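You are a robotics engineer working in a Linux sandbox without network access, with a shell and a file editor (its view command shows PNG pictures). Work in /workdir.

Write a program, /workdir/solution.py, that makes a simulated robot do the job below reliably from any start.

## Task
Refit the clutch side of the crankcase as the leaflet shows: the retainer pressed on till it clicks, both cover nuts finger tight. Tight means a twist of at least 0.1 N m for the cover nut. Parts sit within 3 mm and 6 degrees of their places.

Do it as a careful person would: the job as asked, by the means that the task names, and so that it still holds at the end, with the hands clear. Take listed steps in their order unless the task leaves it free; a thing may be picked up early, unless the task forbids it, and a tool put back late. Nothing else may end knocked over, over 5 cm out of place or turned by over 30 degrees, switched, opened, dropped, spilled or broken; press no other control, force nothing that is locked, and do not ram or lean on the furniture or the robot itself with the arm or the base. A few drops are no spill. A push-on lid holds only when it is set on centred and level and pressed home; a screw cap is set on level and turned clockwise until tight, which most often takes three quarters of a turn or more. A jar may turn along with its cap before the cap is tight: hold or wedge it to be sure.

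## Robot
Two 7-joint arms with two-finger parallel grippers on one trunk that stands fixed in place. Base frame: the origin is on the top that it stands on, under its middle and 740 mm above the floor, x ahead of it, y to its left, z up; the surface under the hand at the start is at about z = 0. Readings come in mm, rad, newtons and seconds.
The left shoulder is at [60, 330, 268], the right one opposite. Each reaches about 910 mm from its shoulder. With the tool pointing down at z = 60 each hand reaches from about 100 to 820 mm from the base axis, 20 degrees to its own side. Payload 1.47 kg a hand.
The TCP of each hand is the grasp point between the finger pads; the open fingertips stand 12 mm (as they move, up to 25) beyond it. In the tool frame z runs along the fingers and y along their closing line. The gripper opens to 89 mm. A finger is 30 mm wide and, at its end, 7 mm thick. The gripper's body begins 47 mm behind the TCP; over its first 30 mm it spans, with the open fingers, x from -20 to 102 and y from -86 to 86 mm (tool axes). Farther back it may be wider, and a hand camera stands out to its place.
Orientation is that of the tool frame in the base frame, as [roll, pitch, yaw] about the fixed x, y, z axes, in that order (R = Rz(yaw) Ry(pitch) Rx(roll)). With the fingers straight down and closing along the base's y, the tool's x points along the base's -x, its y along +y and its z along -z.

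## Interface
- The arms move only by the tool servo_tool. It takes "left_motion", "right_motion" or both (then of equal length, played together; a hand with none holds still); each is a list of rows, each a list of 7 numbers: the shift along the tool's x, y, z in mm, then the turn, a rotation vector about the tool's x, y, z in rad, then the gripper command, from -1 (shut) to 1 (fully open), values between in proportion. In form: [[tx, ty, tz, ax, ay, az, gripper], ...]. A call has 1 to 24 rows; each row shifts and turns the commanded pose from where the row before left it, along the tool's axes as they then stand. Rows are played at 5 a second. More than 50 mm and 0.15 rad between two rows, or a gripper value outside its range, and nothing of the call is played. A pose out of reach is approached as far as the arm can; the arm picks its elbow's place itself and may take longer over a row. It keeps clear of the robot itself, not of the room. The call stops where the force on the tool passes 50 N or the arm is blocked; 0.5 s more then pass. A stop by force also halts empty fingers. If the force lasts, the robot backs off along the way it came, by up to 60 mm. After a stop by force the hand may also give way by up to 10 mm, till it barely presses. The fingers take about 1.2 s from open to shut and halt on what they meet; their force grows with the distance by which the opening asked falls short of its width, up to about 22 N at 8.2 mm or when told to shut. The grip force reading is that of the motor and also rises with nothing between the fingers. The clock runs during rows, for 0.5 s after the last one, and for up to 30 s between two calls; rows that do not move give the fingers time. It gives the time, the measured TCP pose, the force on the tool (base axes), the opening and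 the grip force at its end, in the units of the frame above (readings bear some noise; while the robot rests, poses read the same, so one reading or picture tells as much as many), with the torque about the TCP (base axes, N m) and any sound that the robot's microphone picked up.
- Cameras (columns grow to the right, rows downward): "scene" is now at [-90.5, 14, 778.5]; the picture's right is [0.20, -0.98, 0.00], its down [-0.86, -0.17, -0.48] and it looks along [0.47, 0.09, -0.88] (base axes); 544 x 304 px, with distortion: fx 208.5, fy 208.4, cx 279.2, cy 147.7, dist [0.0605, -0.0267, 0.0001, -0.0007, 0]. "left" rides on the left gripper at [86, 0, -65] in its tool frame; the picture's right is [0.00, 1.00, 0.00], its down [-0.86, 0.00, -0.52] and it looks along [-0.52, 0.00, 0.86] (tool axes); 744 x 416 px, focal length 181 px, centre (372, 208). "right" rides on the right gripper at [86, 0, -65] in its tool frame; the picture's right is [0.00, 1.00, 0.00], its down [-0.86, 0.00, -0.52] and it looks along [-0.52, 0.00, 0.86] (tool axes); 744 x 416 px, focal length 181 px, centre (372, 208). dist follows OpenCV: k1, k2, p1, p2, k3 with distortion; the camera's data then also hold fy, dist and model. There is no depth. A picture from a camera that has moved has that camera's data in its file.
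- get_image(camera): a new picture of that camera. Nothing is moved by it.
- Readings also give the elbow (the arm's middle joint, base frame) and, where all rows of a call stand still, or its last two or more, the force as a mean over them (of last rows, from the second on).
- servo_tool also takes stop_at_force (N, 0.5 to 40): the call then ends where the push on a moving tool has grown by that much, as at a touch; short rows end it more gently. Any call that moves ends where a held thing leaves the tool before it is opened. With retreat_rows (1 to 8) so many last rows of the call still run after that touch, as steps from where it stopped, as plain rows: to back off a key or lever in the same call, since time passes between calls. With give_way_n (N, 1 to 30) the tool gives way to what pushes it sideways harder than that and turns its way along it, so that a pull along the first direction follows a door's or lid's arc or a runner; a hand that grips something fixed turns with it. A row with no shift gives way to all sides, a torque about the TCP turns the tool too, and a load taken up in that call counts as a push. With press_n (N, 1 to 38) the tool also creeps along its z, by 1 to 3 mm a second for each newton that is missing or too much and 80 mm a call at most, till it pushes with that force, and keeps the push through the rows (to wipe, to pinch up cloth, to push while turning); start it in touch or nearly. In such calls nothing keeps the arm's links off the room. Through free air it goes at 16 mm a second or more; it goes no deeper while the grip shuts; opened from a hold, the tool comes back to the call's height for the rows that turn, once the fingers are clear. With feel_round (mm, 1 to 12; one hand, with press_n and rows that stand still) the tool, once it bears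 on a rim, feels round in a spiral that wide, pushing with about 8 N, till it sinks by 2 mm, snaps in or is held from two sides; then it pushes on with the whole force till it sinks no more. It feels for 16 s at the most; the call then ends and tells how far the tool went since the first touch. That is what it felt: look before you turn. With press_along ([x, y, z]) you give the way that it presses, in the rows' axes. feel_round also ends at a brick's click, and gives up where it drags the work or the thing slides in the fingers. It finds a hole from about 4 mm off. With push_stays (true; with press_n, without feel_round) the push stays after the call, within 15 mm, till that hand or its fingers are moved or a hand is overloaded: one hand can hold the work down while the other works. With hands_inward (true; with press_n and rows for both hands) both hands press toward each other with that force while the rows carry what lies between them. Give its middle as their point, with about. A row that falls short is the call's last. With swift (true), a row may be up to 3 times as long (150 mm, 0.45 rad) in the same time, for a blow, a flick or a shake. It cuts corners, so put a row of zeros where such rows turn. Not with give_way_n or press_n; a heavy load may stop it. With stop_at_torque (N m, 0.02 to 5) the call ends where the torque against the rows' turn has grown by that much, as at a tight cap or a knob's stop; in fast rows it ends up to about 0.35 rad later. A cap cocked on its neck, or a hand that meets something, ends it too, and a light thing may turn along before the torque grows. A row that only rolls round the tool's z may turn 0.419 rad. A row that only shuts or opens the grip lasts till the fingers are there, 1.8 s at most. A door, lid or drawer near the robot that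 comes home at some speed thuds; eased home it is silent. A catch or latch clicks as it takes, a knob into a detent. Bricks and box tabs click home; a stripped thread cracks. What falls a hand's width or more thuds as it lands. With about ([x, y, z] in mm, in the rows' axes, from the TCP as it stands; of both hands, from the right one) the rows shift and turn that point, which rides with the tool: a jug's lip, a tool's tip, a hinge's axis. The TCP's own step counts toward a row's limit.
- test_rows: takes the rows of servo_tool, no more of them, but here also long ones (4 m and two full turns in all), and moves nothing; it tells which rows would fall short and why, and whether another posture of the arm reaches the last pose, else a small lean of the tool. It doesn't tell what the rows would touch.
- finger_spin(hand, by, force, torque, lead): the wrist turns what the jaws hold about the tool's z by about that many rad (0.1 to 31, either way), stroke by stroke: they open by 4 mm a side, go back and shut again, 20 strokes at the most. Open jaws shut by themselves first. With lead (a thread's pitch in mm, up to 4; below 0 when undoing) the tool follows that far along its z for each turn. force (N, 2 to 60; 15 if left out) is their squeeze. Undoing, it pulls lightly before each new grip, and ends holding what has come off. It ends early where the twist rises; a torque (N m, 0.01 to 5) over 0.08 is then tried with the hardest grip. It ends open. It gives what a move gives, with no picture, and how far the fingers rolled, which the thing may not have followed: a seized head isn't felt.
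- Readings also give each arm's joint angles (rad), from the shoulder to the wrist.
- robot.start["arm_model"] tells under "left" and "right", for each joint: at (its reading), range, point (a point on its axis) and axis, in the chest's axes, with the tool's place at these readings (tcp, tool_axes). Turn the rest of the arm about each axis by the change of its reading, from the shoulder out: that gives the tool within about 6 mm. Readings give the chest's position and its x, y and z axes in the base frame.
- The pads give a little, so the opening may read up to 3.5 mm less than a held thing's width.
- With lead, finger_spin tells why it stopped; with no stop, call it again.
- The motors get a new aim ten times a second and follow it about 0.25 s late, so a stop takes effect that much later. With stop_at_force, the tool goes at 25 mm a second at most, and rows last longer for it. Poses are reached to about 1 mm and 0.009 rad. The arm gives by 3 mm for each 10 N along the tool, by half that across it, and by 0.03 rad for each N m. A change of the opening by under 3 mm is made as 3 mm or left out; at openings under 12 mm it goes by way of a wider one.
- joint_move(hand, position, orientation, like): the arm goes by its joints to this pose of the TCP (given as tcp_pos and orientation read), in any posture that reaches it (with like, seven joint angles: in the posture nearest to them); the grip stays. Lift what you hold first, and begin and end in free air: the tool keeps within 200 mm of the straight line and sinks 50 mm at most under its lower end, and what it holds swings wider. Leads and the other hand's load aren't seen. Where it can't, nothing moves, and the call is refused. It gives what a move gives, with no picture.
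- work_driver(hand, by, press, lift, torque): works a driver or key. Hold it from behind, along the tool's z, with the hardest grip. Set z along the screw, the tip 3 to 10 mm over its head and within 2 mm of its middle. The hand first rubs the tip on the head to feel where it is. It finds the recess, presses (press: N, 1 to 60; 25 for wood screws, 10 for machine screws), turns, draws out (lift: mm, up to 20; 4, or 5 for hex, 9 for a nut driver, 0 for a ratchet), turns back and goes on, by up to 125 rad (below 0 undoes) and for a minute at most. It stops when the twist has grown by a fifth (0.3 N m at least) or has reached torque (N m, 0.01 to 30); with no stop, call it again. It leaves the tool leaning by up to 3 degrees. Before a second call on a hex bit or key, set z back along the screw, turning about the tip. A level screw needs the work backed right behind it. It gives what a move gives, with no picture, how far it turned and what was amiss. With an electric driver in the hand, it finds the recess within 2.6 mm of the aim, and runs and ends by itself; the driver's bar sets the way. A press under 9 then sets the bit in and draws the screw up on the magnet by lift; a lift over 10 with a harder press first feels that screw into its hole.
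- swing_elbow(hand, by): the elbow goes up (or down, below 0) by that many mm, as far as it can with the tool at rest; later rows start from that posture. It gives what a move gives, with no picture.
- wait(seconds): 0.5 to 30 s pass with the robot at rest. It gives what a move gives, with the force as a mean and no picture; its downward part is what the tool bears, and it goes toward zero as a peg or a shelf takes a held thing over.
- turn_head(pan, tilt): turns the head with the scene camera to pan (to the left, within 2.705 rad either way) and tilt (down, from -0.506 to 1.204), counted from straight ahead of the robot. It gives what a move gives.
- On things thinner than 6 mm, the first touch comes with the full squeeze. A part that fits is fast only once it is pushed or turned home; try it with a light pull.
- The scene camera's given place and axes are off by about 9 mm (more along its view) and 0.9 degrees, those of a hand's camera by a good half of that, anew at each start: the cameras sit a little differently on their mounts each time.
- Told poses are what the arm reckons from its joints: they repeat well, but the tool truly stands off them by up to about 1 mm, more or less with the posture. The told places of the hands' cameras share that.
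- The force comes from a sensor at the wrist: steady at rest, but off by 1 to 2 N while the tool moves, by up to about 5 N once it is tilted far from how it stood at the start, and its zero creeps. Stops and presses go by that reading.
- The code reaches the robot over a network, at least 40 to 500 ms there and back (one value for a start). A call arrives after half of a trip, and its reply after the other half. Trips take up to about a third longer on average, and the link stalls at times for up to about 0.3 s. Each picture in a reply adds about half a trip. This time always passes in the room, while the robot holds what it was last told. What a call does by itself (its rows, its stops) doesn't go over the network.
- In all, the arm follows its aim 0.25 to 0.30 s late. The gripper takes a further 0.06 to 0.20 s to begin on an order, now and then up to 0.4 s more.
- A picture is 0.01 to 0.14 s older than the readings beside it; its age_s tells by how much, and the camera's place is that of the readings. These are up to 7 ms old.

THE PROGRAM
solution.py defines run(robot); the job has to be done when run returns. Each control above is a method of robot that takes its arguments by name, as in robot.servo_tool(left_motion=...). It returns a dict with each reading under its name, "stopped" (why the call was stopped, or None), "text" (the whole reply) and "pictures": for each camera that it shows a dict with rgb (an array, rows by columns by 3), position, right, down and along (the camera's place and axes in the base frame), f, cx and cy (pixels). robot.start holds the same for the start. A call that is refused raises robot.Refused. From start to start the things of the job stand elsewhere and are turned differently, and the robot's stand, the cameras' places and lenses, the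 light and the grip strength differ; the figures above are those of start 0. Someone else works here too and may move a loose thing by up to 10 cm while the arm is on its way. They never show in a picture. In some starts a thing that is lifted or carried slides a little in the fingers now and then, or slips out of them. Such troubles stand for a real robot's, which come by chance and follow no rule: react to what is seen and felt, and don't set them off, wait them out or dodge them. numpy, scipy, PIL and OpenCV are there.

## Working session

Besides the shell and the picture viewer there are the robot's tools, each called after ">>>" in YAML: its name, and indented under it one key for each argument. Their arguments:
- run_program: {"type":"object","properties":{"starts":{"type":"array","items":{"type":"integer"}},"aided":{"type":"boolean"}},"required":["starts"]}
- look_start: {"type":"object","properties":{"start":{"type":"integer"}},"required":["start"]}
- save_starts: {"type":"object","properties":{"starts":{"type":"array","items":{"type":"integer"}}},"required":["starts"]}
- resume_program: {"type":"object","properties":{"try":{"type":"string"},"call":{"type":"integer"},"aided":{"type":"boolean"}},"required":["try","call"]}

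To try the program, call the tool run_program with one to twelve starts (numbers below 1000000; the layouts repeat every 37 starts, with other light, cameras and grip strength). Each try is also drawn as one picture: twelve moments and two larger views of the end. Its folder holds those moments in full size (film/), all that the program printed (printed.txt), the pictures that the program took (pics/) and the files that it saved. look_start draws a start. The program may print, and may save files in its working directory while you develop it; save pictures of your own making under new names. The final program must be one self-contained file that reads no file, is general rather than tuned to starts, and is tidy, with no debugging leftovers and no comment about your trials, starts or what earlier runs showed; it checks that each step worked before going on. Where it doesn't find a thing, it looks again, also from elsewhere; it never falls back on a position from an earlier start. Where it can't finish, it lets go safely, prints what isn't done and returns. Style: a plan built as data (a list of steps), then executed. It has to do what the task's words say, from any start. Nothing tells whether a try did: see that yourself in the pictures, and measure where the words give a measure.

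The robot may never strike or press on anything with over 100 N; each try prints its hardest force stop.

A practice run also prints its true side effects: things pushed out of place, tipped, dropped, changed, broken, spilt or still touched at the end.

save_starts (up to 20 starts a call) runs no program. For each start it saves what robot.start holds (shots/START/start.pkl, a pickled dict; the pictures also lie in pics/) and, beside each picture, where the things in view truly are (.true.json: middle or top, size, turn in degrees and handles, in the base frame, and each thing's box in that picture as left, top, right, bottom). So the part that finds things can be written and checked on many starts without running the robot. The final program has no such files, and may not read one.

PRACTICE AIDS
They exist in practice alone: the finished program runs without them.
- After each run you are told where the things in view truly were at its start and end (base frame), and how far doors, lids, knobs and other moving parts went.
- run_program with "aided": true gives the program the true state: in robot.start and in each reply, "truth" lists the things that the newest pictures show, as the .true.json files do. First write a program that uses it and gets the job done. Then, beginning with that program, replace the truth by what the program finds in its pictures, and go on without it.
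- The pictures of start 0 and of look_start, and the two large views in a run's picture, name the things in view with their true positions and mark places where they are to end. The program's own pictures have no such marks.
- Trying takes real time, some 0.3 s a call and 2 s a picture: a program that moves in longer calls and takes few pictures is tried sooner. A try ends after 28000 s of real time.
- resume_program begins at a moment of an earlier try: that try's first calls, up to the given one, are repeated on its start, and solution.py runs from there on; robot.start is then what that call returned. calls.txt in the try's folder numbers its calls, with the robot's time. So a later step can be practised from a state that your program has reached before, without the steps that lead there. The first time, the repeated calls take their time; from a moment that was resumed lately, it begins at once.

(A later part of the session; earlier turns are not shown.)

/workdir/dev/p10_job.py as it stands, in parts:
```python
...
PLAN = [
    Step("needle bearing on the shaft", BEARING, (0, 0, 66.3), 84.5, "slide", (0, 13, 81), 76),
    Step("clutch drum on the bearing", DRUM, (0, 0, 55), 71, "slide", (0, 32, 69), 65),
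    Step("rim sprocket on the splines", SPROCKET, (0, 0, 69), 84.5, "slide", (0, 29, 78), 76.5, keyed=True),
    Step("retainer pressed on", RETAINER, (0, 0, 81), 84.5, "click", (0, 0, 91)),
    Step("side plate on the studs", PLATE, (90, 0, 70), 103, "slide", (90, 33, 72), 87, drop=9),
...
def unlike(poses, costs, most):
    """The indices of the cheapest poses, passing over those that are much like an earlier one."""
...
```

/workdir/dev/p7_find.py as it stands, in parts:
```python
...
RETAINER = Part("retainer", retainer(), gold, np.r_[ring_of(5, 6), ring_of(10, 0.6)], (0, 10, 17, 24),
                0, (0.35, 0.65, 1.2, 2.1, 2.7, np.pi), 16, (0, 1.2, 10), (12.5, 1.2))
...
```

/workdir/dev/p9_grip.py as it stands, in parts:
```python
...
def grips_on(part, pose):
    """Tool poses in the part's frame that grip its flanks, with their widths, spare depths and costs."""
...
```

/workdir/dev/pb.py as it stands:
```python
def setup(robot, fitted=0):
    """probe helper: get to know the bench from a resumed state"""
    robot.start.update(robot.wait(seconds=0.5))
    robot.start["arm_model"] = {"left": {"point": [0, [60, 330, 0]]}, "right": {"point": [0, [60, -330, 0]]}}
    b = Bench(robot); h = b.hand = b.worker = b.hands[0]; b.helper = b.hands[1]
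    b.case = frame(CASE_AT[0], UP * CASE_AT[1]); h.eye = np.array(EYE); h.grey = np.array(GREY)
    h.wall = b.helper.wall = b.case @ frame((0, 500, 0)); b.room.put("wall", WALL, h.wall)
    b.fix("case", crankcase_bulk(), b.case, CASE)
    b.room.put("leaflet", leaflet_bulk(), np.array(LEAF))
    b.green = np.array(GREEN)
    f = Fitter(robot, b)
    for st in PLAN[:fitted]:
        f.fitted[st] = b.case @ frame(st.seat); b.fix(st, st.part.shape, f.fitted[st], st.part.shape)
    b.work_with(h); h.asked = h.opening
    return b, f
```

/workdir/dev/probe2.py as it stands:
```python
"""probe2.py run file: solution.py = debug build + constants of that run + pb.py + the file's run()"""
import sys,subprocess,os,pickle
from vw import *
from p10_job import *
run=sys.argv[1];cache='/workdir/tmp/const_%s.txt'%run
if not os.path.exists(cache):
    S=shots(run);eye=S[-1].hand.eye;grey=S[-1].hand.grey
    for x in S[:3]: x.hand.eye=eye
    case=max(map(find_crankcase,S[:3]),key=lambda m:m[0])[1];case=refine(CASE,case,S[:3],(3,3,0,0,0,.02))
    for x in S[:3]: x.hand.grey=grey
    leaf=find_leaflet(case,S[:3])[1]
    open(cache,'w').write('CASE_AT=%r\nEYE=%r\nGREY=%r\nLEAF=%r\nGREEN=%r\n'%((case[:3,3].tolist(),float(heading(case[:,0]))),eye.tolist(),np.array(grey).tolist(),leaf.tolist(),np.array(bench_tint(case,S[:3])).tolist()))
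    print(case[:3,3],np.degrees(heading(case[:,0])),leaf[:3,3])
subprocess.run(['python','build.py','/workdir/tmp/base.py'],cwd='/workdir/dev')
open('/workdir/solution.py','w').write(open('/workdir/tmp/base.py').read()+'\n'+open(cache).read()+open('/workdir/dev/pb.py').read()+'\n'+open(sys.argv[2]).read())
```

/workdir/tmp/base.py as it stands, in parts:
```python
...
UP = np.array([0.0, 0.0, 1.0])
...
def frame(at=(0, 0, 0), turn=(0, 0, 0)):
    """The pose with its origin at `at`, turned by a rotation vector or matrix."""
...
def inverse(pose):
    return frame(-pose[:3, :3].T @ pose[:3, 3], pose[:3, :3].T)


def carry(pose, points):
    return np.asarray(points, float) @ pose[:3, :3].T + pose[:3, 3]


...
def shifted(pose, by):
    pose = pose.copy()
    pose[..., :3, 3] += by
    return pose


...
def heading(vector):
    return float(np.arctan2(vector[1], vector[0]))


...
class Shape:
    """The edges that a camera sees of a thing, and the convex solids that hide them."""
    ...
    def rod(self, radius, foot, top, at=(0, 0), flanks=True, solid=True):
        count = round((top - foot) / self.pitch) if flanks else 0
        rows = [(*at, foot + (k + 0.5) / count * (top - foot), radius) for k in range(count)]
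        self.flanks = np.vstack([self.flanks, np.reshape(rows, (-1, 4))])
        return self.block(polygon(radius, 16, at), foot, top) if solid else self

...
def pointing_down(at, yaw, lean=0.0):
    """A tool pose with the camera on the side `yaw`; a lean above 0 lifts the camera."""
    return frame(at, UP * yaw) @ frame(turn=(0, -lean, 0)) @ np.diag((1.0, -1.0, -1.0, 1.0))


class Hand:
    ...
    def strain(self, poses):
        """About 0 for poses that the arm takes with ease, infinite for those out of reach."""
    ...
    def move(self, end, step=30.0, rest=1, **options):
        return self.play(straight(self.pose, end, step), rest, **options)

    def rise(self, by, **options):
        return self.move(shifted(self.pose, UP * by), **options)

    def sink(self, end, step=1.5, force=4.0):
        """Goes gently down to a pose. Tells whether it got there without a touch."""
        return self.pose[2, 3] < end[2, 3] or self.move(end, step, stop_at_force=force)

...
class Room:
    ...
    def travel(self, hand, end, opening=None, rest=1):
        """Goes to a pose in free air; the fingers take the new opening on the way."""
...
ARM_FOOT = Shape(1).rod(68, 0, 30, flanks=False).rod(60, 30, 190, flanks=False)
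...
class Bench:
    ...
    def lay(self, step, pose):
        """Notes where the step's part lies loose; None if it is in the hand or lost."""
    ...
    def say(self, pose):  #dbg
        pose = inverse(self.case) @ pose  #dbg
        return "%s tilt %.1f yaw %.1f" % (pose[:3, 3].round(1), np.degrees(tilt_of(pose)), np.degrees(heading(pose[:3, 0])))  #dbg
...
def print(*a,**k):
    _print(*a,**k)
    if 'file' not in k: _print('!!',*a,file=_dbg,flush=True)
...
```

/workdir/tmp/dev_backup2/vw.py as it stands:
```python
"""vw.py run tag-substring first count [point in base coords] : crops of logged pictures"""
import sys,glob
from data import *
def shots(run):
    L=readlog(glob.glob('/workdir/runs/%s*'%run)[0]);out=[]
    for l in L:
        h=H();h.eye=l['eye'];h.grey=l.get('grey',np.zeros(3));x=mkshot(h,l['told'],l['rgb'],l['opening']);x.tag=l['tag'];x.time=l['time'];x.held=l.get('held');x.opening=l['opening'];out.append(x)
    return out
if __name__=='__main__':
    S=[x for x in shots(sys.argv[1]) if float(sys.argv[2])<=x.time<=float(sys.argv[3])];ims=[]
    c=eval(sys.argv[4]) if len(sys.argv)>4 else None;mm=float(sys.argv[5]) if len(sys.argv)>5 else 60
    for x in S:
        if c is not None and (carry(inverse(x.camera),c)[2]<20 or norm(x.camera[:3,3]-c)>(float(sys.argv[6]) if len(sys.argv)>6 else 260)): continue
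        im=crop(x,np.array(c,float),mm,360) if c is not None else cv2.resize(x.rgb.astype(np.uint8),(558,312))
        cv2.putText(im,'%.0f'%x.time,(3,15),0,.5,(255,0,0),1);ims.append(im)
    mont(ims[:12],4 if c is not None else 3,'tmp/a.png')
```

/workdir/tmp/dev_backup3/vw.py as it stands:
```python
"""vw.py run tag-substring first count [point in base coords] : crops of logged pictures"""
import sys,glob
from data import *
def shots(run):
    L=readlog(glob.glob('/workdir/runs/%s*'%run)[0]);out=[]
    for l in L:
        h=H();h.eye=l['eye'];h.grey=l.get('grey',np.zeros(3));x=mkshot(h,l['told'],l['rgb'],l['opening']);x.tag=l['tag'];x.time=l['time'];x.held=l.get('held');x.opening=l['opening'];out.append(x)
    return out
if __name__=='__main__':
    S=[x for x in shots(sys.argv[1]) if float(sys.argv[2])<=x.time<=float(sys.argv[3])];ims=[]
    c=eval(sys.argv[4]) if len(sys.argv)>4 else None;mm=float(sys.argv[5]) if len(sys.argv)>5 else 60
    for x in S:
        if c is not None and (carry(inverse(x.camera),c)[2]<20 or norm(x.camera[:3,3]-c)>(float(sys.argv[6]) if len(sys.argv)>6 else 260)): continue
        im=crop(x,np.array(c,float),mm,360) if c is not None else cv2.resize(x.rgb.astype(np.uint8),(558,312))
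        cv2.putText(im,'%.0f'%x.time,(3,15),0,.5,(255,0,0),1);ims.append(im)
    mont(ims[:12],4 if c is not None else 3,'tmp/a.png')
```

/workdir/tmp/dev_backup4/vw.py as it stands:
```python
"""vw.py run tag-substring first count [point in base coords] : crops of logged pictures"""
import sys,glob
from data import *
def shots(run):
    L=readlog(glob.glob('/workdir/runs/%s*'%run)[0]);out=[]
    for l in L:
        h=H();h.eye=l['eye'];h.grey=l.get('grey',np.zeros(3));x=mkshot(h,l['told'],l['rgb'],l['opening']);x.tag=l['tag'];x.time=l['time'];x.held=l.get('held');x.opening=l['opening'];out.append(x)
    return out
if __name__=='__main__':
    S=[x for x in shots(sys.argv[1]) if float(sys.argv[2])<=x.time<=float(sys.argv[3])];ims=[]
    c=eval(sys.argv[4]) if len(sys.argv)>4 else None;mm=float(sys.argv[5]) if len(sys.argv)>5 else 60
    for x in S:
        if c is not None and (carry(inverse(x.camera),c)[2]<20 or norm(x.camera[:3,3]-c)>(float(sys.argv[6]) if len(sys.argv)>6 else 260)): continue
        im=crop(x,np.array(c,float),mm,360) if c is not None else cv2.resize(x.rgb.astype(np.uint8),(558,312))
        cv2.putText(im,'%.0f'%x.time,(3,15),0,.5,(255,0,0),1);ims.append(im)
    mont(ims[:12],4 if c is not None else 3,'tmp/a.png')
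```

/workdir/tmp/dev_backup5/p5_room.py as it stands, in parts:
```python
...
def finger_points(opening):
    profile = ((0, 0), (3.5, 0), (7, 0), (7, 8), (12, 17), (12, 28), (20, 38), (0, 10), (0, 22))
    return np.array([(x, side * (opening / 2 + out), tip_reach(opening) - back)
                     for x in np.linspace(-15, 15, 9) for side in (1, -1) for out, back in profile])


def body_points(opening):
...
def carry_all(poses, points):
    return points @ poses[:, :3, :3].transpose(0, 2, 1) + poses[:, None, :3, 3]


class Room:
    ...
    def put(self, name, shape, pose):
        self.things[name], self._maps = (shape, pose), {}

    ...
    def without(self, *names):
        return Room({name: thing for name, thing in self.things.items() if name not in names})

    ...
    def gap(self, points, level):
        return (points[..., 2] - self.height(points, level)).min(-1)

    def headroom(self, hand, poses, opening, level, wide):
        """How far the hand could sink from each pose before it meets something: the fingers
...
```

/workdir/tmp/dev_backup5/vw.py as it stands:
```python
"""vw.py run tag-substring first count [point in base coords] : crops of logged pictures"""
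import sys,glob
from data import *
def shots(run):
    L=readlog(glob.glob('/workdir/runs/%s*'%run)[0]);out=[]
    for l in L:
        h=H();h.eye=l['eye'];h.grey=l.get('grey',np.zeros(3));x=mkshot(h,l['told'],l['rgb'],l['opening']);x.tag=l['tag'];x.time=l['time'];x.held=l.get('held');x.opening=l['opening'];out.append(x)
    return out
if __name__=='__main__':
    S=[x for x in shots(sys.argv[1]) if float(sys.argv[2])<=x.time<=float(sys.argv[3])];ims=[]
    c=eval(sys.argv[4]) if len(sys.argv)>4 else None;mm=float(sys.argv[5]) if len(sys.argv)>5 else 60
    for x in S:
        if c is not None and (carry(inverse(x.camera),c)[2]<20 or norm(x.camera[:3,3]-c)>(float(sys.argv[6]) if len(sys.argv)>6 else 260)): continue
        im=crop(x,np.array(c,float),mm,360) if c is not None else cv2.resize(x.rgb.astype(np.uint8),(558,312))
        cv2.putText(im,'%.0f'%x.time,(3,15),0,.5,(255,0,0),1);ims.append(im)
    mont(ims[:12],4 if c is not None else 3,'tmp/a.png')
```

View /workdir/runs/042_start182/pics/000_scene.png

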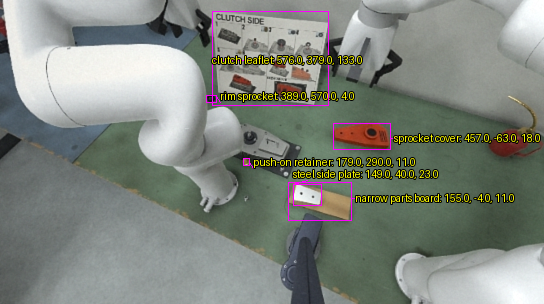

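View /workdir/tmp/a.png

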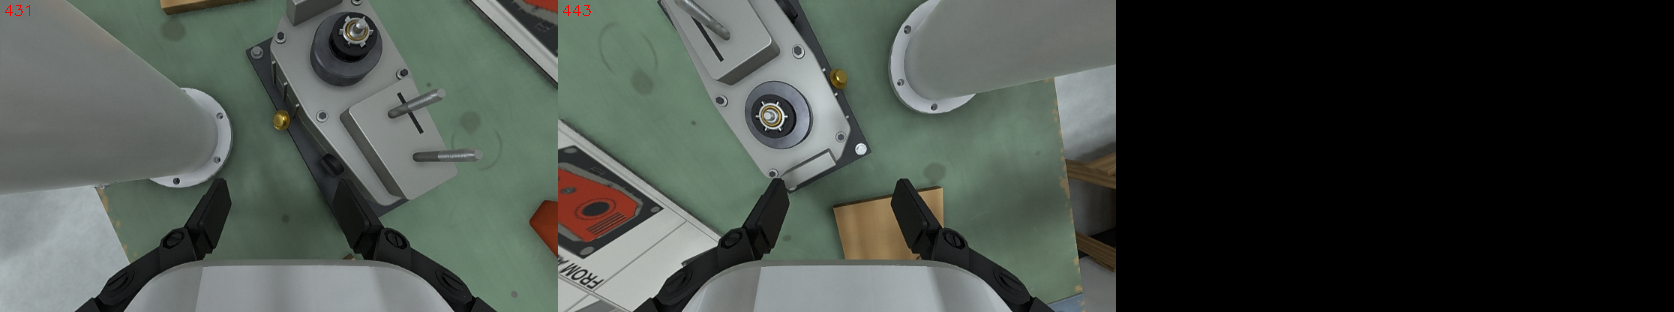

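```bash
cd /workdir/dev; cat off.py; echo; cat t_ly.py; echo; cat t_reg.py; grep -m3 "test_rows" ../runs/032_start182/debug.txt | cut -c1-400; cat ../runs/033_start182/printed.txt | head -50; cat ../runs/033_start182/debug.txt | cut -c1-260 | head -60
```

```text
"""offline bench for planning tests"""
import builtins,sys;sys.path.insert(0,'/workdir/dev')
builtins.log=lambda *a:print(*a) if VERB[0] else None
VERB=[True]
from data import *
from p10_job import *
import time
F={**pickle.load(open('../tmp/fitsa.pkl','rb')),**pickle.load(open('../tmp/fitsb.pkl','rb'))}
BY=dict(bearing=BEARING,drum=DRUM,sprocket=SPROCKET,retainer=RETAINER,plate=PLATE,cover=COVER,nut=NUT)
class Rob:
    Refused=KeyError
    def __init__(s,n): s.start=pickle.load(open('/workdir/shots/%d/start.pkl'%n,'rb'))
    def test_rows(s,**k): return dict(text='every row is in reach')
def bench(n):
    m=layout(n);r=Rob(n);b=Bench(r);h=b.hand=b.worker=[x for x in b.hands if x.name==m['hand'].name][0];b.helper=[x for x in b.hands if x is not h][0]
    b.case,h.eye=F[n,'cal'];m['hand'].eye=h.eye
    b.helper.wall=h.wall=find_wall(b.case,[Shot(x,r.start['pictures'][x.name],89) for x in b.hands]);b.room.put('wall',WALL,h.wall)
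    sh=m['survey'];h.grey=m['hand'].grey=grey_tint(b.case,sh[:3]);b.green=bench_tint(b.case,sh[:3])
    b.fix('case',crankcase_bulk(),b.case,CASE);b.room.put('leaflet',leaflet_bulk(),m['leaf'])
    h.screens['leaflet']=PAGE_EDGES,m['leaf']@ON_STAND;h.screens['pole']=POLE,np.eye(4)
    for e in b.hands:
        foot=frame(e.shoulder*(1,1,0));b.room.put(e.name,ARM_FOOT,foot);h.screens[e.name]=ARM_FOOT,foot
    for x in m['shots']: x.screens=list(h.screens.values())
    b.view=TopView(b.case,b.ground,b.green,sh)
    for k,o in enumerate(b.view.boards()): b.fix(('board',k),Shape(1).block(o,0,10),np.eye(4))
    steps=list(PLAN)
    for k,(nm,t,ss) in enumerate(m['parts']):
        st=[s for s in steps if s.part is BY[nm]]
        if not st: continue
        steps.remove(st[0])
        if (n,k) in F: b.lay(st[0],F[n,k])
    h.pose=pointing_down(carry(b.case,(0,0,170)),heading(b.case[:3,3]-h.shoulder))
    return b,Fitter(r,b),m

from vw import *
import sys
from p10_job import *
run,t0,t1,c=sys.argv[1],float(sys.argv[2]),float(sys.argv[3]),np.array(eval(sys.argv[4]),float)
part=globals()[sys.argv[5]] if len(sys.argv)>5 else NUT
S=[x for x in shots(run) if t0<=x.time<=t1 and norm(x.camera[:3,3]-c)<230]
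g=Room()
sc,p=match_part(part,c,S[:2],g,9)
print(sc,p[:3,3],np.degrees(tilt_of(p)),[ (round(agreement(part.shape,p,[x])[0],2),round(likeness(part,p,[x]),2)) for x in S])
p2=refine(part.shape,p,S,(2,2,2,.2,.2,.2),(2,1.5,1.5,1))
print(p2[:3,3],np.degrees(tilt_of(p2)),[ (round(agreement(part.shape,p2,[x])[0],2),round(likeness(part,p2,[x]),2)) for x in S])
ims=[]
for x in S[:8]:
    size=480;mm=16;im=crop(x,c,mm,size);uv=x.pixels(c[None])[0];z=carry(inverse(x.camera),c)[2];k=size/(2*mm*x.focal/z)
    im=np.clip(im*1.5,0,255).astype(np.uint8)
    pts,_,_=x.edges(part.shape,p2)
    for q in x.pixels(carry(p2,pts)): cv2.circle(im,tuple(np.round((q-uv)*k+size/2).astype(int)),2,(255,0,0),-1)
    for q in x.pixels(carry(p2,part.core)): cv2.circle(im,tuple(np.round((q-uv)*k+size/2).astype(int)),2,(0,255,255),-1)
    print(x.time,np.round(x.tints(carry(p2,part.core)).mean(0),2),part.paint(x.tints(carry(p2,part.core))).mean())
    ims.append(im)
mont(ims,4,'tmp/a.png')

"""regression of the finders on the stored layouts"""
from off import *
VERB[0]=False
for n in map(int,sys.argv[1:]):
    b,f,m=bench(n);h=b.hand;t=time.time()
    r=Rob(n);h0=[Hand(r,x) for x in('left','right')];first=[Shot(x,r.start['pictures'][x.name],89) for x in h0]
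    cs=max(find_crankcase(s)[0] for s in first)
    sh=m['survey'][:3];sv=[x.screens for x in sh]
    for x in sh: x.screens=[]
    cal=min(agreement(CASE,b.case,[x])[0] for x in sh)
    ls,lp=find_leaflet(b.case,sh+[Shot(h,r.start['pictures'][h.name],89)])
    for x,s in zip(sh,sv): x.screens=s
    true=dict(b.loose)
    for st in true: b.lay(st,None)
    out=[]
    for part in PARTS:
        waiting=[s for s in PLAN if s.part is part];most=7 if part is NUT else 1 if part.oblong else 3
        got=b.sightings(b.view,part,b.room,most)[:len(waiting)]
        for st,p in zip(waiting,got): b.lay(st,p)
        for st in waiting:
            if st in true and min([norm((carry(p,part.middle)-carry(true[st],part.middle))[:2]) for p in got]+[999])>9: out.append('MISS '+part.name)
    cl=[]
    for k,(nm,tt,ss) in enumerate(m['parts']):
        if (n,k) in F and len(ss)>=2 and MOVED.get(n)!=nm:
            part=BY[nm];sc,p=match_part(part,carry(F[n,k],part.middle)+(2,-2,0),ss[:2],b.ground,max(9,part.reach/3))
            d=norm(carry(p,part.middle)-carry(F[n,k],part.middle));dt=np.degrees(np.arccos(min(1,abs(p[:3,2]@F[n,k][:3,2]) if part.ends==2 else p[:3,2]@F[n,k][:3,2])))
            cl.append('%s%.2f'%(nm[:2],sc)+('(d%.1f t%.0f/%.0f)'%(d,dt,np.degrees(tilt_of(p))) if d>1.2 or dt>5 else ''))
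    print(n,'case %.2f cal %.2f leaf %.2f %.0f'%(cs,cal,ls,norm(lp[:3,3]-m['leaf'][:3,3])),out,' '.join(cl),'%.0fs'%(time.time()-t),flush=True)
  test_rows [124.35  -0.53 182.25   1.61   0.01  -0.3 ] [ 1.14 -0.51  0.39  3.01 -0.18  1.1   2.63] left hand would fall short: row 7, 8, 9, 10, 11 (row 7: the arm would meet the robot's body; short by 11.0 mm and 0.105 rad; no clear posture reaches the last pose from here; it does with the tool tur
  test_rows [124.31  -0.18 183.36   1.6    0.01  -0.3 ] [ 1.14 -0.51  0.39  3.01 -0.18  1.1   2.63] left hand would fall short: row 7, 8, 9, 10, 11, 12, 13, 14 (row 7: the arm would meet the robot's body; short by 4.0 mm and 0.035 rad; no clear posture reaches the last pose from here; it does with t
  test_rows [120.63  -0.38  39.51   1.34   0.03   0.82] [ 0.19 -0.27  0.07  1.02  0.03  2.38 -0.04] left hand would fall short: row 18, 19, 20, 21, 22, 23 (row 18: the arm would meet the robot's body; short by 48.0 mm and 0.0 rad; no clear posture reaches the last pose from here)
x -12 123 0
x 0 111 0
  raise elbow [ 0.11 -0.84  0.34  2.76  0.27  1.2  -0.25] 748.4230429650438
  raised [ 0.21 -0.82  0.26  2.77  0.2   1.18 -0.19] 741.2714928758642
!! x -12 123 0
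  test_rows [121.27  -0.63  32.27   0.76   0.81   0.9 ] [ 0.21 -0.82  0.26  2.77  0.2   1.18 -0.19] left hand would fall short: row 7, 8, 9, 10, 11, 12, 13, 14, 15, 16, 17, 18, 19, 20, 21, 22 (row 7: joint 2, 4 at its end (1 is at the shoulder); short by 13.0 
  test_rows [120.49  -0.59  31.95   0.24   1.17   0.29] [ 0.21 -0.82  0.26  2.77  0.2   1.18 -0.19] left hand would fall short: row 5, 6, 7, 8, 9, 10, 11, 12, 13, 14, 15, 16, 17, 18 (row 5: the arm would meet the robot's body; short by 15.0 mm and 0.087 rad; n
  test_rows [119.54  -0.59  32.23   0.14   1.23  -0.01] [ 0.21 -0.82  0.26  2.77  0.2   1.18 -0.19] left hand would fall short: row 5, 6, 7, 8, 9, 10, 11, 12, 13, 14, 15, 16, 17, 18 (row 5: joint 4 at its end (1 is at the shoulder); short by 14.0 mm and 0.07 r
  test_rows [124.31  -0.58  35.47  -0.05   1.    -0.18] [ 0.21 -0.82  0.26  2.77  0.2   1.18 -0.19] left hand would fall short: row 5, 6, 7, 8, 9, 10, 11, 12, 13, 14, 15 (row 5: the arm would meet the robot's body; short by 8.0 mm and 0.035 rad; no clear postu
  test_rows [127.03  -0.67  32.23   1.12   0.36   1.18] [ 0.21 -0.82  0.26  2.77  0.2   1.18 -0.19] left hand would fall short: row 11, 12, 13, 14, 15, 16, 17, 18, 19, 20, 21, 22, 23 (row 11: joint 2, 4 at its end (1 is at the shoulder); short by 13.0 mm and 0
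  test_rows [120.12  -0.51  32.23  -0.26   1.22  -0.14] [ 0.21 -0.82  0.26  2.77  0.2   1.18 -0.19] left hand would fall short: row 6, 7, 8, 9, 10, 11, 12, 13, 14, 15, 16, 17, 18, 19, 20 (row 6: the arm would meet the robot's body; short by 11.0 mm and 0.052 r
  test_rows [130.1   -0.64  35.47   1.28   0.17   1.  ] [ 0.21 -0.82  0.26  2.77  0.2   1.18 -0.19] left hand would fall short: row 13, 14, 15, 16, 17, 18, 19, 20, 21, 22 (row 13: the arm would meet the robot's body; short by 10.0 mm and 0.07 rad; another post
  test_rows [133.16  -0.69  32.23   1.29   0.51   1.12] [ 0.21 -0.82  0.26  2.77  0.2   1.18 -0.19] left hand would fall short: row 9, 10, 11, 12, 13, 14, 15, 16, 17, 18, 19, 20, 21, 22, 23 (row 9: joint 2, 4 at its end (1 is at the shoulder); short by 6.0 mm 
  test_rows [124.98  -0.52  35.41  -0.4    0.84  -0.63] [ 0.21 -0.82  0.26  2.77  0.2   1.18 -0.19] left hand would fall short: row 13, 14, 15, 16, 17, 18, 19 (row 13: the arm would meet the robot's body; short by 14.0 mm and 0.087 rad; no clear posture reache
  test_rows [126.59  -0.51  34.99  -0.54   0.86  -0.51] [ 0.21 -0.82  0.26  2.77  0.2   1.18 -0.19] left hand would fall short: row 10, 11, 12, 13, 14, 15, 16, 17, 18, 19, 20 (row 10: joint 2, 4 at its end (1 is at the shoulder); short by 13.0 mm and 0.07 rad;
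  test_rows [136.35  -0.69  31.95   1.56   0.01   1.2 ] [ 0.21 -0.82  0.26  2.77  0.2   1.18 -0.19] left hand would fall short: row 17, 18, 19, 20, 21, 22, 23, 24 (row 17: the arm would meet the robot's body; short by 7.0 mm and 0.07 rad; another posture of th
  test_rows [123.56  -0.47  32.23  -0.65   1.08  -0.59] [ 0.21 -0.82  0.26  2.77  0.2   1.18 -0.19] left hand would fall short: row 15, 16, 17, 18, 19, 20, 21, 22 (row 15: the arm would meet the robot's body; short by 9.0 mm and 0.07 rad; no clear posture reac
  test_rows [130.9   -0.52  37.53  -0.88   0.76  -0.43] [ 0.21 -0.82  0.26  2.77  0.2   1.18 -0.19] left hand would fall short: row 10, 11, 12, 13, 14, 15, 16, 17, 18, 19, 20 (row 10: joint 2, 4 at its end (1 is at the shoulder); short by 7.0 mm and 0.035 rad;
  test_rows [139.39  -0.62  37.53   2.02  -0.08   0.87] [ 0.21 -0.82  0.26  2.77  0.2   1.18 -0.19] left hand would fall short: row 19, 20, 21, 22, 23, 24 (row 19: the arm would meet the robot's body; short by 8.0 mm and 0.07 rad; another posture of the arm re
  test_rows [133.9   -0.56  38.53   2.25   0.66  -0.26] [ 0.21 -0.82  0.26  2.77  0.2   1.18 -0.19] left hand would fall short: row 12, 13, 14, 15, 16, 17, 18, 19, 20, 21, 22, 23, 24 (row 12: joint 2, 4 at its end (1 is at the shoulder); short by 14.0 mm and 0
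  test_rows [125.79  -0.61  35.41   0.57   1.     0.33] [ 0.21 -0.82  0.26  2.77  0.2   1.18 -0.19] left hand would fall short: row 5, 6, 7, 8, 9, 10, 11, 12, 13, 14, 15, 16, 17, 18 (row 5: the arm would meet the robot's body; short by 6.0 mm and 0.035 rad; no
  test_rows [124.49  -0.59  35.41   0.29   0.91   0.53] [ 0.21 -0.82  0.26  2.77  0.2   1.18 -0.19] left hand would fall short: row 5, 6, 7, 8, 9, 10, 11, 12, 13, 14, 15, 16 (row 5: joint 2, 4 at its end (1 is at the shoulder); short by 9.0 mm and 0.052 rad; n
  test_rows [129.    -0.64  35.41   0.94   0.81   0.67] [ 0.21 -0.82  0.26  2.77  0.2   1.18 -0.19] left hand would fall short: row 7, 8, 9, 10, 11, 12, 13, 14, 15, 16, 17, 18, 19, 20 (row 7: joint 2, 4 at its end (1 is at the shoulder); short by 13.0 mm and 0
  test_rows [134.51  -0.66  35.47   1.64  -0.2    0.99] [ 0.21 -0.82  0.26  2.77  0.2   1.18 -0.19] left hand would fall short: row 19, 20, 21, 22, 23, 24 (row 19: the arm would meet the robot's body; short by 4.0 mm and 0.052 rad; another posture of the arm r
  test_rows [138.03  -0.66  35.41   1.66   0.16   1.04] [ 0.21 -0.82  0.26  2.77  0.2   1.18 -0.19] left hand would fall short: row 18, 19, 20, 21, 22, 23, 24 (row 18: the arm would meet the robot's body; short by 11.0 mm and 0.122 rad; another posture of the 
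  test_rows [123.5   -0.47  32.23  -0.86   0.66  -1.04] [ 0.21 -0.82  0.26  2.77  0.2   1.18 -0.19] left hand would fall short: row 19, 20, 21, 22, 23, 24 (row 19: the arm would meet the robot's body; short by 5.0 mm and 0.052 rad; no clear posture reaches the
  test_rows [128.82  -0.44  32.23  -1.03   0.78  -0.95] [ 0.21 -0.82  0.26  2.77  0.2   1.18 -0.19] left hand would fall short: row 20, 21, 22, 23, 24 (row 20: the arm would meet the robot's body; short by 6.0 mm and 0.052 rad; no clear posture reaches the las
  test_rows [129.76  -0.54  37.62  -0.59   0.58  -0.58] [ 0.21 -0.82  0.26  2.77  0.2   1.18 -0.19] left hand would fall short: row 13, 14, 15, 16, 17 (row 13: the arm would meet the robot's body; short by 14.0 mm and 0.087 rad; no clear posture reaches the la
  test_rows [136.71  -0.59  38.53   2.21  -0.08   0.7 ] [ 0.21 -0.82  0.26  2.77  0.2   1.18 -0.19] left hand would fall short: row 19, 20, 21, 22, 23, 24 (row 19: joint 4, 7 at its end (1 is at the shoulder); short by 10.0 mm and 0.087 rad; another posture of
  test_rows [133.96  -0.55  38.53  -1.07   0.6   -0.37] [ 0.21 -0.82  0.26  2.77  0.2   1.18 -0.19] left hand would fall short: row 10, 11, 12, 13, 14, 15, 16, 17, 18, 19 (row 10: joint 2, 4 at its end (1 is at the shoulder); short by 7.0 mm and 0.052 rad; no 
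  test_rows [136.09  -0.58  38.53  -1.11   0.04   0.71] [ 0.21 -0.82  0.26  2.77  0.2   1.18 -0.19] left hand would fall short: row 15, 16, 17, 18, 19, 20 (row 15: the arm would meet the robot's body; short by 12.0 mm and 0.105 rad; another posture of the arm 
  test_rows [135.51  -0.58  38.53   1.85   0.17   0.69] [ 0.21 -0.82  0.26  2.77  0.2   1.18 -0.19] left hand would fall short: row 14, 15, 16, 17, 18, 19, 20, 21, 22, 23, 24 (row 14: joint 2, 4 at its end (1 is at the shoulder); short by 9.0 mm and 0.087 rad;
  test_rows [133.95  -0.56  38.53  -0.71   0.69  -0.13] [ 0.21 -0.82  0.26  2.77  0.2   1.18 -0.19] left hand would fall short: row 7, 8, 9, 10, 11, 12, 13, 14, 15, 16, 17 (row 7: the arm would meet the robot's body; short by 11.0 mm and 0.052 rad; no clear po
  test_rows [132.65  -0.56  38.34   2.4   -0.05   0.56] [ 0.21 -0.82  0.26  2.77  0.2   1.18 -0.19] left hand would fall short: row 18, 19, 20, 21, 22, 23, 24 (row 18: joint 4, 7 at its end (1 is at the shoulder); short by 3.0 mm and 0.035 rad; no clear postur
!! x 0 111 0
  test_rows [130.59  -0.71  31.95   0.71   0.91   0.78] [ 0.21 -0.82  0.26  2.77  0.2   1.18 -0.19] left hand would fall short: row 6, 7, 8, 9, 10, 11, 12, 13, 14, 15, 16, 17, 18, 19 (row 6: joint 2, 4 at its end (1 is at the shoulder); short by 16.0 mm and 0.
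  test_rows [127.41  -0.68  32.27   0.2    1.2    0.15] [ 0.21 -0.82  0.26  2.77  0.2   1.18 -0.19] left hand would fall short: row 4, 5, 6, 7, 8, 9, 10, 11, 12, 13, 14, 15, 16 (row 4: the arm would meet the robot's body; short by 8.0 mm and 0.052 rad; no clea
  test_rows [132.15  -0.73  32.23   1.01   0.5    1.13] [ 0.21 -0.82  0.26  2.77  0.2   1.18 -0.19] left hand would fall short: row 8, 9, 10, 11, 12, 13, 14, 15, 16, 17, 18, 19, 20, 21 (row 8: joint 2, 4 at its end (1 is at the shoulder); short by 7.0 mm and 0
  test_rows [130.81  -0.62  35.41  -0.13   0.98  -0.38] [ 0.21 -0.82  0.26  2.77  0.2   1.18 -0.19] left hand would fall short: row 6, 7, 8, 9, 10, 11, 12, 13, 14, 15, 16, 17 (row 6: the arm would meet the robot's body; short by 11.0 mm and 0.052 rad; no clear
  test_rows [126.44  -0.59  32.23  -0.18   1.23  -0.03] [ 0.21 -0.82  0.26  2.77  0.2   1.18 -0.19] left hand would fall short: row 5, 6, 7, 8, 9, 10, 11, 12, 13, 14, 15, 16, 17, 18, 19 (row 5: the arm would meet the robot's body; short by 5.0 mm and 0.035 rad
  test_rows [139.83  -0.76  32.27   1.14   0.58   1.06] [ 0.21 -0.82  0.26  2.77  0.2   1.18 -0.19] left hand would fall short: row 8, 9, 10, 11, 12, 13, 14, 15, 16, 17, 18, 19, 20 (row 8: joint 2, 4 at its end (1 is at the shoulder); short by 10.0 mm and 0.07
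  test_rows [126.06  -0.61  32.27  -0.4    1.07  -0.56] [ 0.21 -0.82  0.26  2.77  0.2   1.18 -0.19] left hand would fall short: row 9, 10, 11, 12, 13, 14, 15, 16, 17, 18, 19, 20, 21 (row 9: joint 2, 4 at its end (1 is at the shoulder); short by 10.0 mm and 0.0
  test_rows [137.66  -0.71  35.47   1.35   0.1    1.01] [ 0.21 -0.82  0.26  2.77  0.2   1.18 -0.19] left hand would fall short: row 15, 16, 17, 18, 19, 20, 21 (row 15: the arm would meet the robot's body; short by 6.0 mm and 0.052 rad; another posture of the a
  test_rows [129.42  -0.55  32.23  -0.57   1.12  -0.5 ] [ 0.21 -0.82  0.26  2.77  0.2   1.18 -0.19] left hand would fall short: row 9, 10, 11, 12, 13, 14, 15, 16, 17, 18, 19, 20, 21 (row 9: joint 2, 4 at its end (1 is at the shoulder); short by 12.0 mm and 0.0
  test_rows [144.39  -0.76  32.23   1.53   0.23   1.21] [ 0.21 -0.82  0.26  2.77  0.2   1.18 -0.19] left hand would fall short: row 17, 18, 19, 20, 21, 22, 23 (row 17: the arm would meet the robot's body; short by 8.0 mm and 0.087 rad; another posture of the a
  test_rows [136.25  -0.63  37.62  -0.33   0.71  -0.41] [ 0.21 -0.82  0.26  2.77  0.2   1.18 -0.19] left hand would fall short: row 7, 8, 9, 10, 11, 12, 13, 14, 15 (row 7: joint 2, 4 at its end (1 is at the shoulder); short by 5.0 mm and 0.035 rad; no clear po
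  test_rows [143.08  -0.65  38.53   2.1   -0.01   0.71] [ 0.21 -0.82  0.26  2.77  0.2   1.18 -0.19] left hand would fall short: row 19, 20, 21, 22, 23, 24 (row 19: joint 4, 7 at its end (1 is at the shoulder); short by 11.0 mm and 0.122 rad; another posture of
  test_rows [137.3   -0.6   37.53  -0.8    0.79  -0.37] [ 0.21 -0.82  0.26  2.77  0.2   1.18 -0.19] left hand would fall short: row 9, 10, 11, 12, 13, 14, 15, 16, 17, 18, 19 (row 9: joint 2, 4 at its end (1 is at the shoulder); short by 11.0 mm and 0.07 rad; n
  test_rows [140.65  -0.63  38.53   2.33   0.68  -0.21] [ 0.21 -0.82  0.26  2.77  0.2   1.18 -0.19] left hand would fall short: row 11, 12, 13, 14, 15, 16, 17, 18, 19, 20, 21, 22, 23, 24 (row 11: joint 2, 4 at its end (1 is at the shoulder); short by 7.0 mm an
  test_rows [132.63  -0.68  35.41   0.55   0.73   0.75] [ 0.21 -0.82  0.26  2.77  0.2   1.18 -0.19] left hand would fall short: row 5, 6, 7, 8, 9, 10, 11, 12, 13, 14, 15, 16, 17 (row 5: joint 2, 4 at its end (1 is at the shoulder); short by 3.0 mm and 0.017 ra
  test_rows [133.06  -0.69  35.41   0.64   0.97   0.4 ] [ 0.21 -0.82  0.26  2.77  0.2   1.18 -0.19] left hand would fall short: row 5, 6, 7, 8, 9, 10, 11, 12, 13, 14, 15, 16, 17 (row 5: joint 4 at its end (1 is at the shoulder); short by 12.0 mm and 0.07 rad; 
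  test_rows [134.06  -0.58  34.99  -0.65   0.8   -0.6 ] [ 0.21 -0.82  0.26  2.77  0.2   1.18 -0.19] left hand would fall short: row 14, 15, 16, 17, 18, 19, 20 (row 14: the arm would meet the robot's body; short by 14.0 mm and 0.087 rad; no clear posture reache
  test_rows [142.15  -0.68  37.62   1.64  -0.21   0.79] [ 0.21 -0.82  0.26  2.77  0.2   1.18 -0.19] left hand would fall short: row 19, 20, 21, 22 (row 19: the arm would meet the robot's body; short by 10.0 mm and 0.122 rad; another posture of the arm reaches 
  test_rows [148.04  -0.72  35.41   1.9   -0.08   1.05] [ 0.21 -0.82  0.26  2.77  0.2   1.18 -0.19] left hand would fall short: row 20, 21, 22, 23, 24 (row 20: the arm would meet the robot's body; short by 4.0 mm and 0.052 rad; another posture of the arm reach
  test_rows [143.08  -0.65  38.53  -1.04  -0.01   0.71] [ 0.21 -0.82  0.26  2.77  0.2   1.18 -0.19] left hand would fall short: row 15, 16, 17, 18, 19 (row 15: the arm would meet the robot's body; short by 4.0 mm and 0.035 rad; another posture of the arm reach
  test_rows [140.67  -0.63  38.53  -0.99   0.63  -0.32] [ 0.21 -0.82  0.26  2.77  0.2   1.18 -0.19] left hand would fall short: row 10, 11, 12, 13, 14, 15, 16, 17, 18, 19 (row 10: joint 2, 4 at its end (1 is at the shoulder); short by 13.0 mm and 0.087 rad; no
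  test_rows [140.75  -0.64  38.53  -0.64   0.7   -0.08] [ 0.21 -0.82  0.26  2.77  0.2   1.18 -0.19] left hand would fall short: row 6, 7, 8, 9, 10, 11, 12, 13, 14, 15, 16 (row 6: the arm would meet the robot's body; short by 7.0 mm and 0.035 rad; no clear post
  test_rows [139.42  -0.63  38.34   2.47  -0.09   0.55] [ 0.21 -0.82  0.26  2.77  0.2   1.18 -0.19] left hand would fall short: row 18, 19, 20, 21, 22, 23, 24 (row 18: joint 4, 7 at its end (1 is at the shoulder); short by 8.0 mm and 0.105 rad; no clear postur
  test_rows [139.42  -0.63  38.34  -0.85   0.01   0.56] [ 0.21 -0.82  0.26  2.77  0.2   1.18 -0.19] left hand would fall short: row 12, 13, 14, 15, 16 (row 12: the arm would meet the robot's body; short by 14.0 mm and 0.105 rad; another posture of the arm reac
  test_rows [139.45  -0.7   34.51  -2.27  -0.31   0.26] [ 0.21 -0.82  0.26  2.77  0.2   1.18 -0.19] left hand would fall short: row 22, 23 (row 22: the arm would meet the robot's body; short by 7.0 mm and 0.0 rad; another posture of the arm reaches the last po
```

```bash
cd /workdir/dev; export OMP_NUM_THREADS=1; python probe2.py 032_start182 ../tmp/pr5.py; cat > t_34.py <<'E'
from off import *
exec(open('../tmp/const_032_start182.txt').read())
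exec(open('pb.py').read())
class R2(Rob):
    def wait(s,**k): return {}
r=R2(34);b,f=setup(r,3);step=PLAN[3]
print('axis in case',carry(inverse(b.case),b.worker.shoulder),carry(inverse(b.case),b.helper.shoulder))
pose=b.case@frame((16,-71.6,7.5),(np.radians(34),0,0))
b.lay(step,pose)
b.hand=b.helper;h=b.helper
import p5_room
for rad in (60,50,40):
    b.room.put('left',Shape(1).rod(68,0,30,flanks=False).rod(rad,30,900,flanks=False),frame(b.worker.shoulder*(1,1,0)))
    b.room.put('right',ARM_FOOT,frame(b.helper.shoulder*(1,1,0)))
    room=b.room.without(step)
    grips,widths,spares,costs=grips_on(RETAINER,pose);tools=pose@grips
    st=h.strain(tools);ok=np.isfinite(st)
    fg=np.full(len(tools),-99.);bg=fg.copy();ag=fg.copy()
    for w in np.unique(widths):
        s=(widths==w)&ok
        fg[s]=np.min([room.gap(carry_all(tools[s],finger_points(o)),0) for o in (w+2,w+7)],0)
        bg[s]=room.gap(carry_all(tools[s],body_points(w+7)),1)-2
        ag[s]=room.headroom(h,tools[s],w+7,0,1)
    print(rad,len(tools),ok.sum(),(fg>1.2).sum(),(bg>1.2).sum(),((fg>1.2)&(bg>1.2)).sum(),(ag>1.2).sum())
    m=np.minimum(fg,bg)
    for k in unlike(tools,-m,6): print('   ',b.say(tools[k]),'w',widths[k],'fing %.1f body %.1f all %.1f cost %.1f'%(fg[k],bg[k],ag[k],costs[k]),inverse(grips[k])[:3,3],(inverse(b.case)@tools[k])[:3,2])
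E
python t_34.py
```

```text
2100 lines
[253.15 304.49   0.15] -90.52152238351748 [483.8  352.38   1.51]
axis in case [ -23.85 -193.48  267.95] [ 636.12 -187.47  267.95]
60 4255 3894 193 0 0 0
    [ 16.  -84.6  38.6] tilt 179.6 yaw 90.0 w 16.0 fing 5.1 body -1.9 all -1.9 cost 5.4 [13.16 -0.   31.02] [-0.   -0.01 -1.  ]
    [ 14.3 -84.7  38.5] tilt 171.6 yaw 102.3 w 16.0 fing 3.7 body -2.6 all -2.6 cost 6.0 [13.16 -0.   31.02] [ 0.15  0.01 -0.99]
    [ 16.  -76.3  40.3] tilt 162.4 yaw 90.0 w 16.0 fing -13.7 body -21.2 all -21.2 cost 8.5 [14.39  0.   29.88] [-0.   -0.3  -0.95]
    [ 12.3 -76.7  40.1] tilt 159.8 yaw 99.8 w 16.0 fing -21.5 body -21.6 all -21.6 cost 9.1 [14.39 -0.   29.88] [ 0.2  -0.28 -0.94]
    [ 19.7 -76.7  40.1] tilt 159.8 yaw 80.2 w 16.0 fing -21.1 body -23.6 all -23.6 cost 9.1 [14.39 -0.   29.88] [-0.2  -0.28 -0.94]
    [ 18.7 -74.6  30.2] tilt 143.5 yaw -96.6 w 25.0 fing -24.5 body -20.1 all -23.9 cost 5.4 [-15.22  -0.    17.28] [-0.24 -0.54 -0.8 ]
50 4255 3894 193 15 0 0
    [ 16.  -84.6  38.6] tilt 179.6 yaw 90.0 w 16.0 fing 5.1 body -1.9 all -1.9 cost 5.4 [13.16 -0.   31.02] [-0.   -0.01 -1.  ]
    [ 14.3 -84.7  38.5] tilt 171.6 yaw 102.3 w 16.0 fing 3.7 body -2.6 all -2.6 cost 6.0 [13.16 -0.   31.02] [ 0.15  0.01 -0.99]
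    [ 17.8 -83.6  37.3] tilt 168.9 yaw 76.4 w 25.0 fing 3.0 body -12.5 all -12.5 cost 7.5 [ 7.44  0.   31.3 ] [-0.11  0.16 -0.98]
    [ 16.  -75.2  33.8] tilt 153.8 yaw -90.0 w 25.0 fing -13.3 body -19.7 all -19.7 cost 3.8 [-14.86   0.    22.04] [-0.   -0.44 -0.9 ]
    [ 18.6 -76.4  31.8] tilt 151.8 yaw -98.3 w 25.0 fing -20.7 body -14.8 all -20.1 cost 4.6 [-14.86  -0.    20.04] [-0.22 -0.42 -0.88]
    [ 16.  -76.3  40.3] tilt 162.4 yaw 90.0 w 16.0 fing -13.7 body -21.2 all -21.2 cost 8.5 [14.39  0.   29.88] [-0.   -0.3  -0.95]
40 4255 3894 193 39 5 5
    [ 16.  -83.4  37.4] tilt 171.8 yaw 90.0 w 25.0 fing 5.6 body 8.9 all 5.9 cost 7.0 [ 7.44  0.   31.3 ] [-0.    0.14 -0.99]
    [ 14.3 -84.7  38.5] tilt 171.6 yaw 102.3 w 16.0 fing 3.7 body -2.6 all -2.6 cost 6.0 [13.16 -0.   31.02] [ 0.15  0.01 -0.99]
    [ 17.8 -83.6  37.3] tilt 168.9 yaw 76.4 w 25.0 fing 3.0 body -12.5 all -12.5 cost 7.5 [ 7.44  0.   31.3 ] [-0.11  0.16 -0.98]
    [ 16.  -80.5  39.8] tilt 171.0 yaw 90.0 w 16.0 fing 4.4 body -13.9 all -13.9 cost 7.1 [13.82  0.   30.5 ] [-0.   -0.16 -0.99]
    [ 16.  -75.2  33.8] tilt 153.8 yaw -90.0 w 25.0 fing -13.3 body -19.7 all -19.7 cost 3.8 [-14.86   0.    22.04] [-0.   -0.44 -0.9 ]
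    [ 18.6 -76.4  31.8] tilt 151.8 yaw -98.3 w 25.0 fing -20.7 body -14.8 all -20.1 cost 4.6 [-14.86  -0.    20.04] [-0.22 -0.42 -0.88]
```

```bash
cd /workdir/dev; export OMP_NUM_THREADS=1; cat > ../tmp/pr6.py <<'E'
def run(robot):
    b, f = setup(robot, 4); h = b.hand
    first = True
    for d, side in ((90,0),(100,0),(106,0),(112,0),(80,0),(70,0),(64,0),(95,12),(95,20),(95,26),(95,32),(70,14),(70,22)):
        tool = pointing_down(carry(b.case, (110 + side, d, 103 - 47)), heading(b.case[:, 0]) - np.pi / 2)
        if not np.isfinite(h.strain(tool[None])[0]):
            tool = pointing_down(carry(b.case, (110 + side, -d - 0, 103 - 47)), heading(b.case[:, 0]) + np.pi / 2)
        if first: b.room.travel(h, shifted(tool, 60 * UP), 16, rest=2); first = False
        h.move(shifted(tool, 6 * UP), 8)
        free = h.sink(shifted(tool, -22 * UP), 1.5, 2.5)
        print(d, side, b.say(h.pose), free, "camera z in tool", round(h.pose[2, 3] - 102.7, 1), h.force, h.reply["left_torque"])
        h.move(shifted(tool, 6 * UP), 8)
    h.rise(60)
E
python probe2.py 038_start89 ../tmp/pr6.py
```

```text
2100 lines
```

>>> resume_program:
  try: "038_start89"
  call: 291

```text
start 89: the program ran to its end; ended at 749 s after 43 calls; force stops 6, the hardest at 80 N; side effects: none; picture: runs/043_start89/film.png
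truly, at the start (base frame, mm): needle bearing middle [570.0, 218.0, 7.0], turned 1.0 degrees; clutch drum middle [430.0, 586.0, 18.0], turned -115.0 degrees; rim sprocket middle [525.0, 427.0, 14.0], turned 71.0 degrees; steel side plate middle [154.0, 197.0, 23.0], turned -155.0 degrees; sprocket cover middle [193.0, -97.0, 18.0], turned 43.0 degrees; push-on retainer middle [307.0, 390.0, 5.0], turned -7.0 degrees; cover nut middle [459.0, 156.0, 6.0], turned 102.0 degrees; cover nut middle [228.0, 305.0, 6.0], turned 55.0 degrees; clutch leaflet middle [558.0, 6.0, 133.0], turned -138.0 degrees; square parts board middle [520.0, 520.0, 8.0], turned -113.0 degrees
truly, at the end (base frame, mm): clutch drum middle [395.0, 320.0, 68.0], turned -75.0 degrees; rim sprocket middle [395.0, 321.0, 73.0], turned 43.0 degrees; steel side plate middle [334.0, 70.0, 1.0], turned -150.0 degrees; sprocket cover middle [193.0, -97.0, 18.0], turned 43.0 degrees; push-on retainer middle [395.0, 320.0, 86.0], turned -34.0 degrees; cover nut middle [459.0, 156.0, 6.0], turned 102.0 degrees; cover nut middle [227.0, 305.0, 6.0], turned 55.0 degrees; narrow parts board middle [115.0, 178.0, 11.0], turned -155.0 degrees; square parts board middle [520.0, 520.0, 8.0], turned -113.0 degrees; clutch leaflet middle [558.0, 6.0, 133.0], turned -138.0 degrees
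90 0 [109.5 -89.7  37. ] tilt 179.7 yaw 90.2 False camera z in tool -65.9 [-0.7  0.2  1.9] [0.01, -0.04, -0.01]
100 0 [ 110.2 -100.2   37.2] tilt 179.8 yaw 90.2 False camera z in tool -65.7 [-0.3  0.   1.2] [0.0, -0.09, 0.0]
106 0 [ 110.3 -106.7   37.3] tilt 179.9 yaw 89.9 False camera z in tool -65.6 [-0.7 -0.1  1.4] [0.01, -0.07, -0.01]
112 0 [ 109.5 -111.7   37.4] tilt 179.9 yaw 89.9 False camera z in tool -65.5 [-0.1 -0.1  1. ] [0.01, -0.08, 0.0]
80 0 [105.4 -54.4  62.1] tilt 178.0 yaw 22.0 False camera z in tool -40.8 [-3.3  2.   3.2] [0.01, -0.1, -0.01]
70 0 [100.5 -53.4  64.3] tilt 175.0 yaw 0.6 False camera z in tool -38.6 [-2.9  2.   3. ] [0.07, -0.12, 0.01]
64 0 [ 91.5 -53.2  66.6] tilt 171.1 yaw -12.4 False camera z in tool -36.3 [-3.2  2.1  3.7] [0.0, -0.12, 0.01]
95 12 [121.4 -94.5  38.1] tilt 179.8 yaw 89.6 False camera z in tool -64.8 [-0.8  0.   0.8] [-0.04, -0.15, -0.02]
95 20 [129.3 -95.1  33.1] tilt 179.9 yaw 90.0 True camera z in tool -69.8 [-0.2  0.   0.4] [0.0, -0.05, 0.0]
95 26 [136.1 -94.8  37.4] tilt 179.9 yaw 90.0 False camera z in tool -65.5 [-0.3 -0.1  1.3] [0.01, -0.1, -0.01]
95 32 [141.2 -93.7  37.2] tilt 179.6 yaw 90.0 False camera z in tool -65.7 [-0.5  0.2  1. ] [0.02, -0.08, 0.0]
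70 14 [123.7 -70.   33.8] tilt 179.8 yaw 90.0 True camera z in tool -69.1 [-0.3 -0.1  0.5] [0.02, -0.06, 0.0]
70 22 [133.1 -70.   33.2] tilt 179.9 yaw 90.0 True camera z in tool -69.7 [-0.4  0.1  0.5] [-0.02, -0.08, 0.01]
```

```bash
cd /workdir/dev; export OMP_NUM_THREADS=1; cat > ../tmp/pr6.py <<'E'
def run(robot):
    b, f = setup(robot, 4); h = b.hand
    first = True; tip = carry(b.case, (110, 0, 102.7))
    base = pointing_down((0, 0, 0), heading(b.case[:, 0]) + np.pi + 0.9, -0.5)
    def at(x, y, z): return shifted(base, tip - base[:3, :3] @ (x, y, z))
    for x, y in ((90,0),(100,0),(108,0),(116,0),(80,0),(70,0),(60,0),(50,0),(95,14),(95,22),(95,30),(95,38),(65,14),(65,22),(65,30)):
        zs = np.arange(-40, -115, -1.0)
        gaps = b.room.gap(carry_all(np.array([at(x, y, z) for z in zs]), finger_points(16)), 1)
        if gaps[0] < 4: print(x, y, "no room"); continue
        deep = zs[np.argmax(gaps < 4) - 1] if (gaps < 4).any() else zs[-1]
        if first: b.room.travel(h, shifted(at(x, y, -40), 50 * UP), 16, rest=2); first = False
        if not h.move(at(x, y, -40), 6, stop_at_force=6): print("blocked", x, y); break
        free = h.sink(at(x, y, deep), 2, 3)
        print(x, y, "to", deep, free, "tip in tool", carry(inverse(h.pose), tip), h.force, h.reply["left_torque"])
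        h.move(at(x, y, -40), 6, stop_at_force=10)
    h.rise(60)
E
python probe2.py 038_start89 ../tmp/pr6.py
```

```text
2100 lines
```

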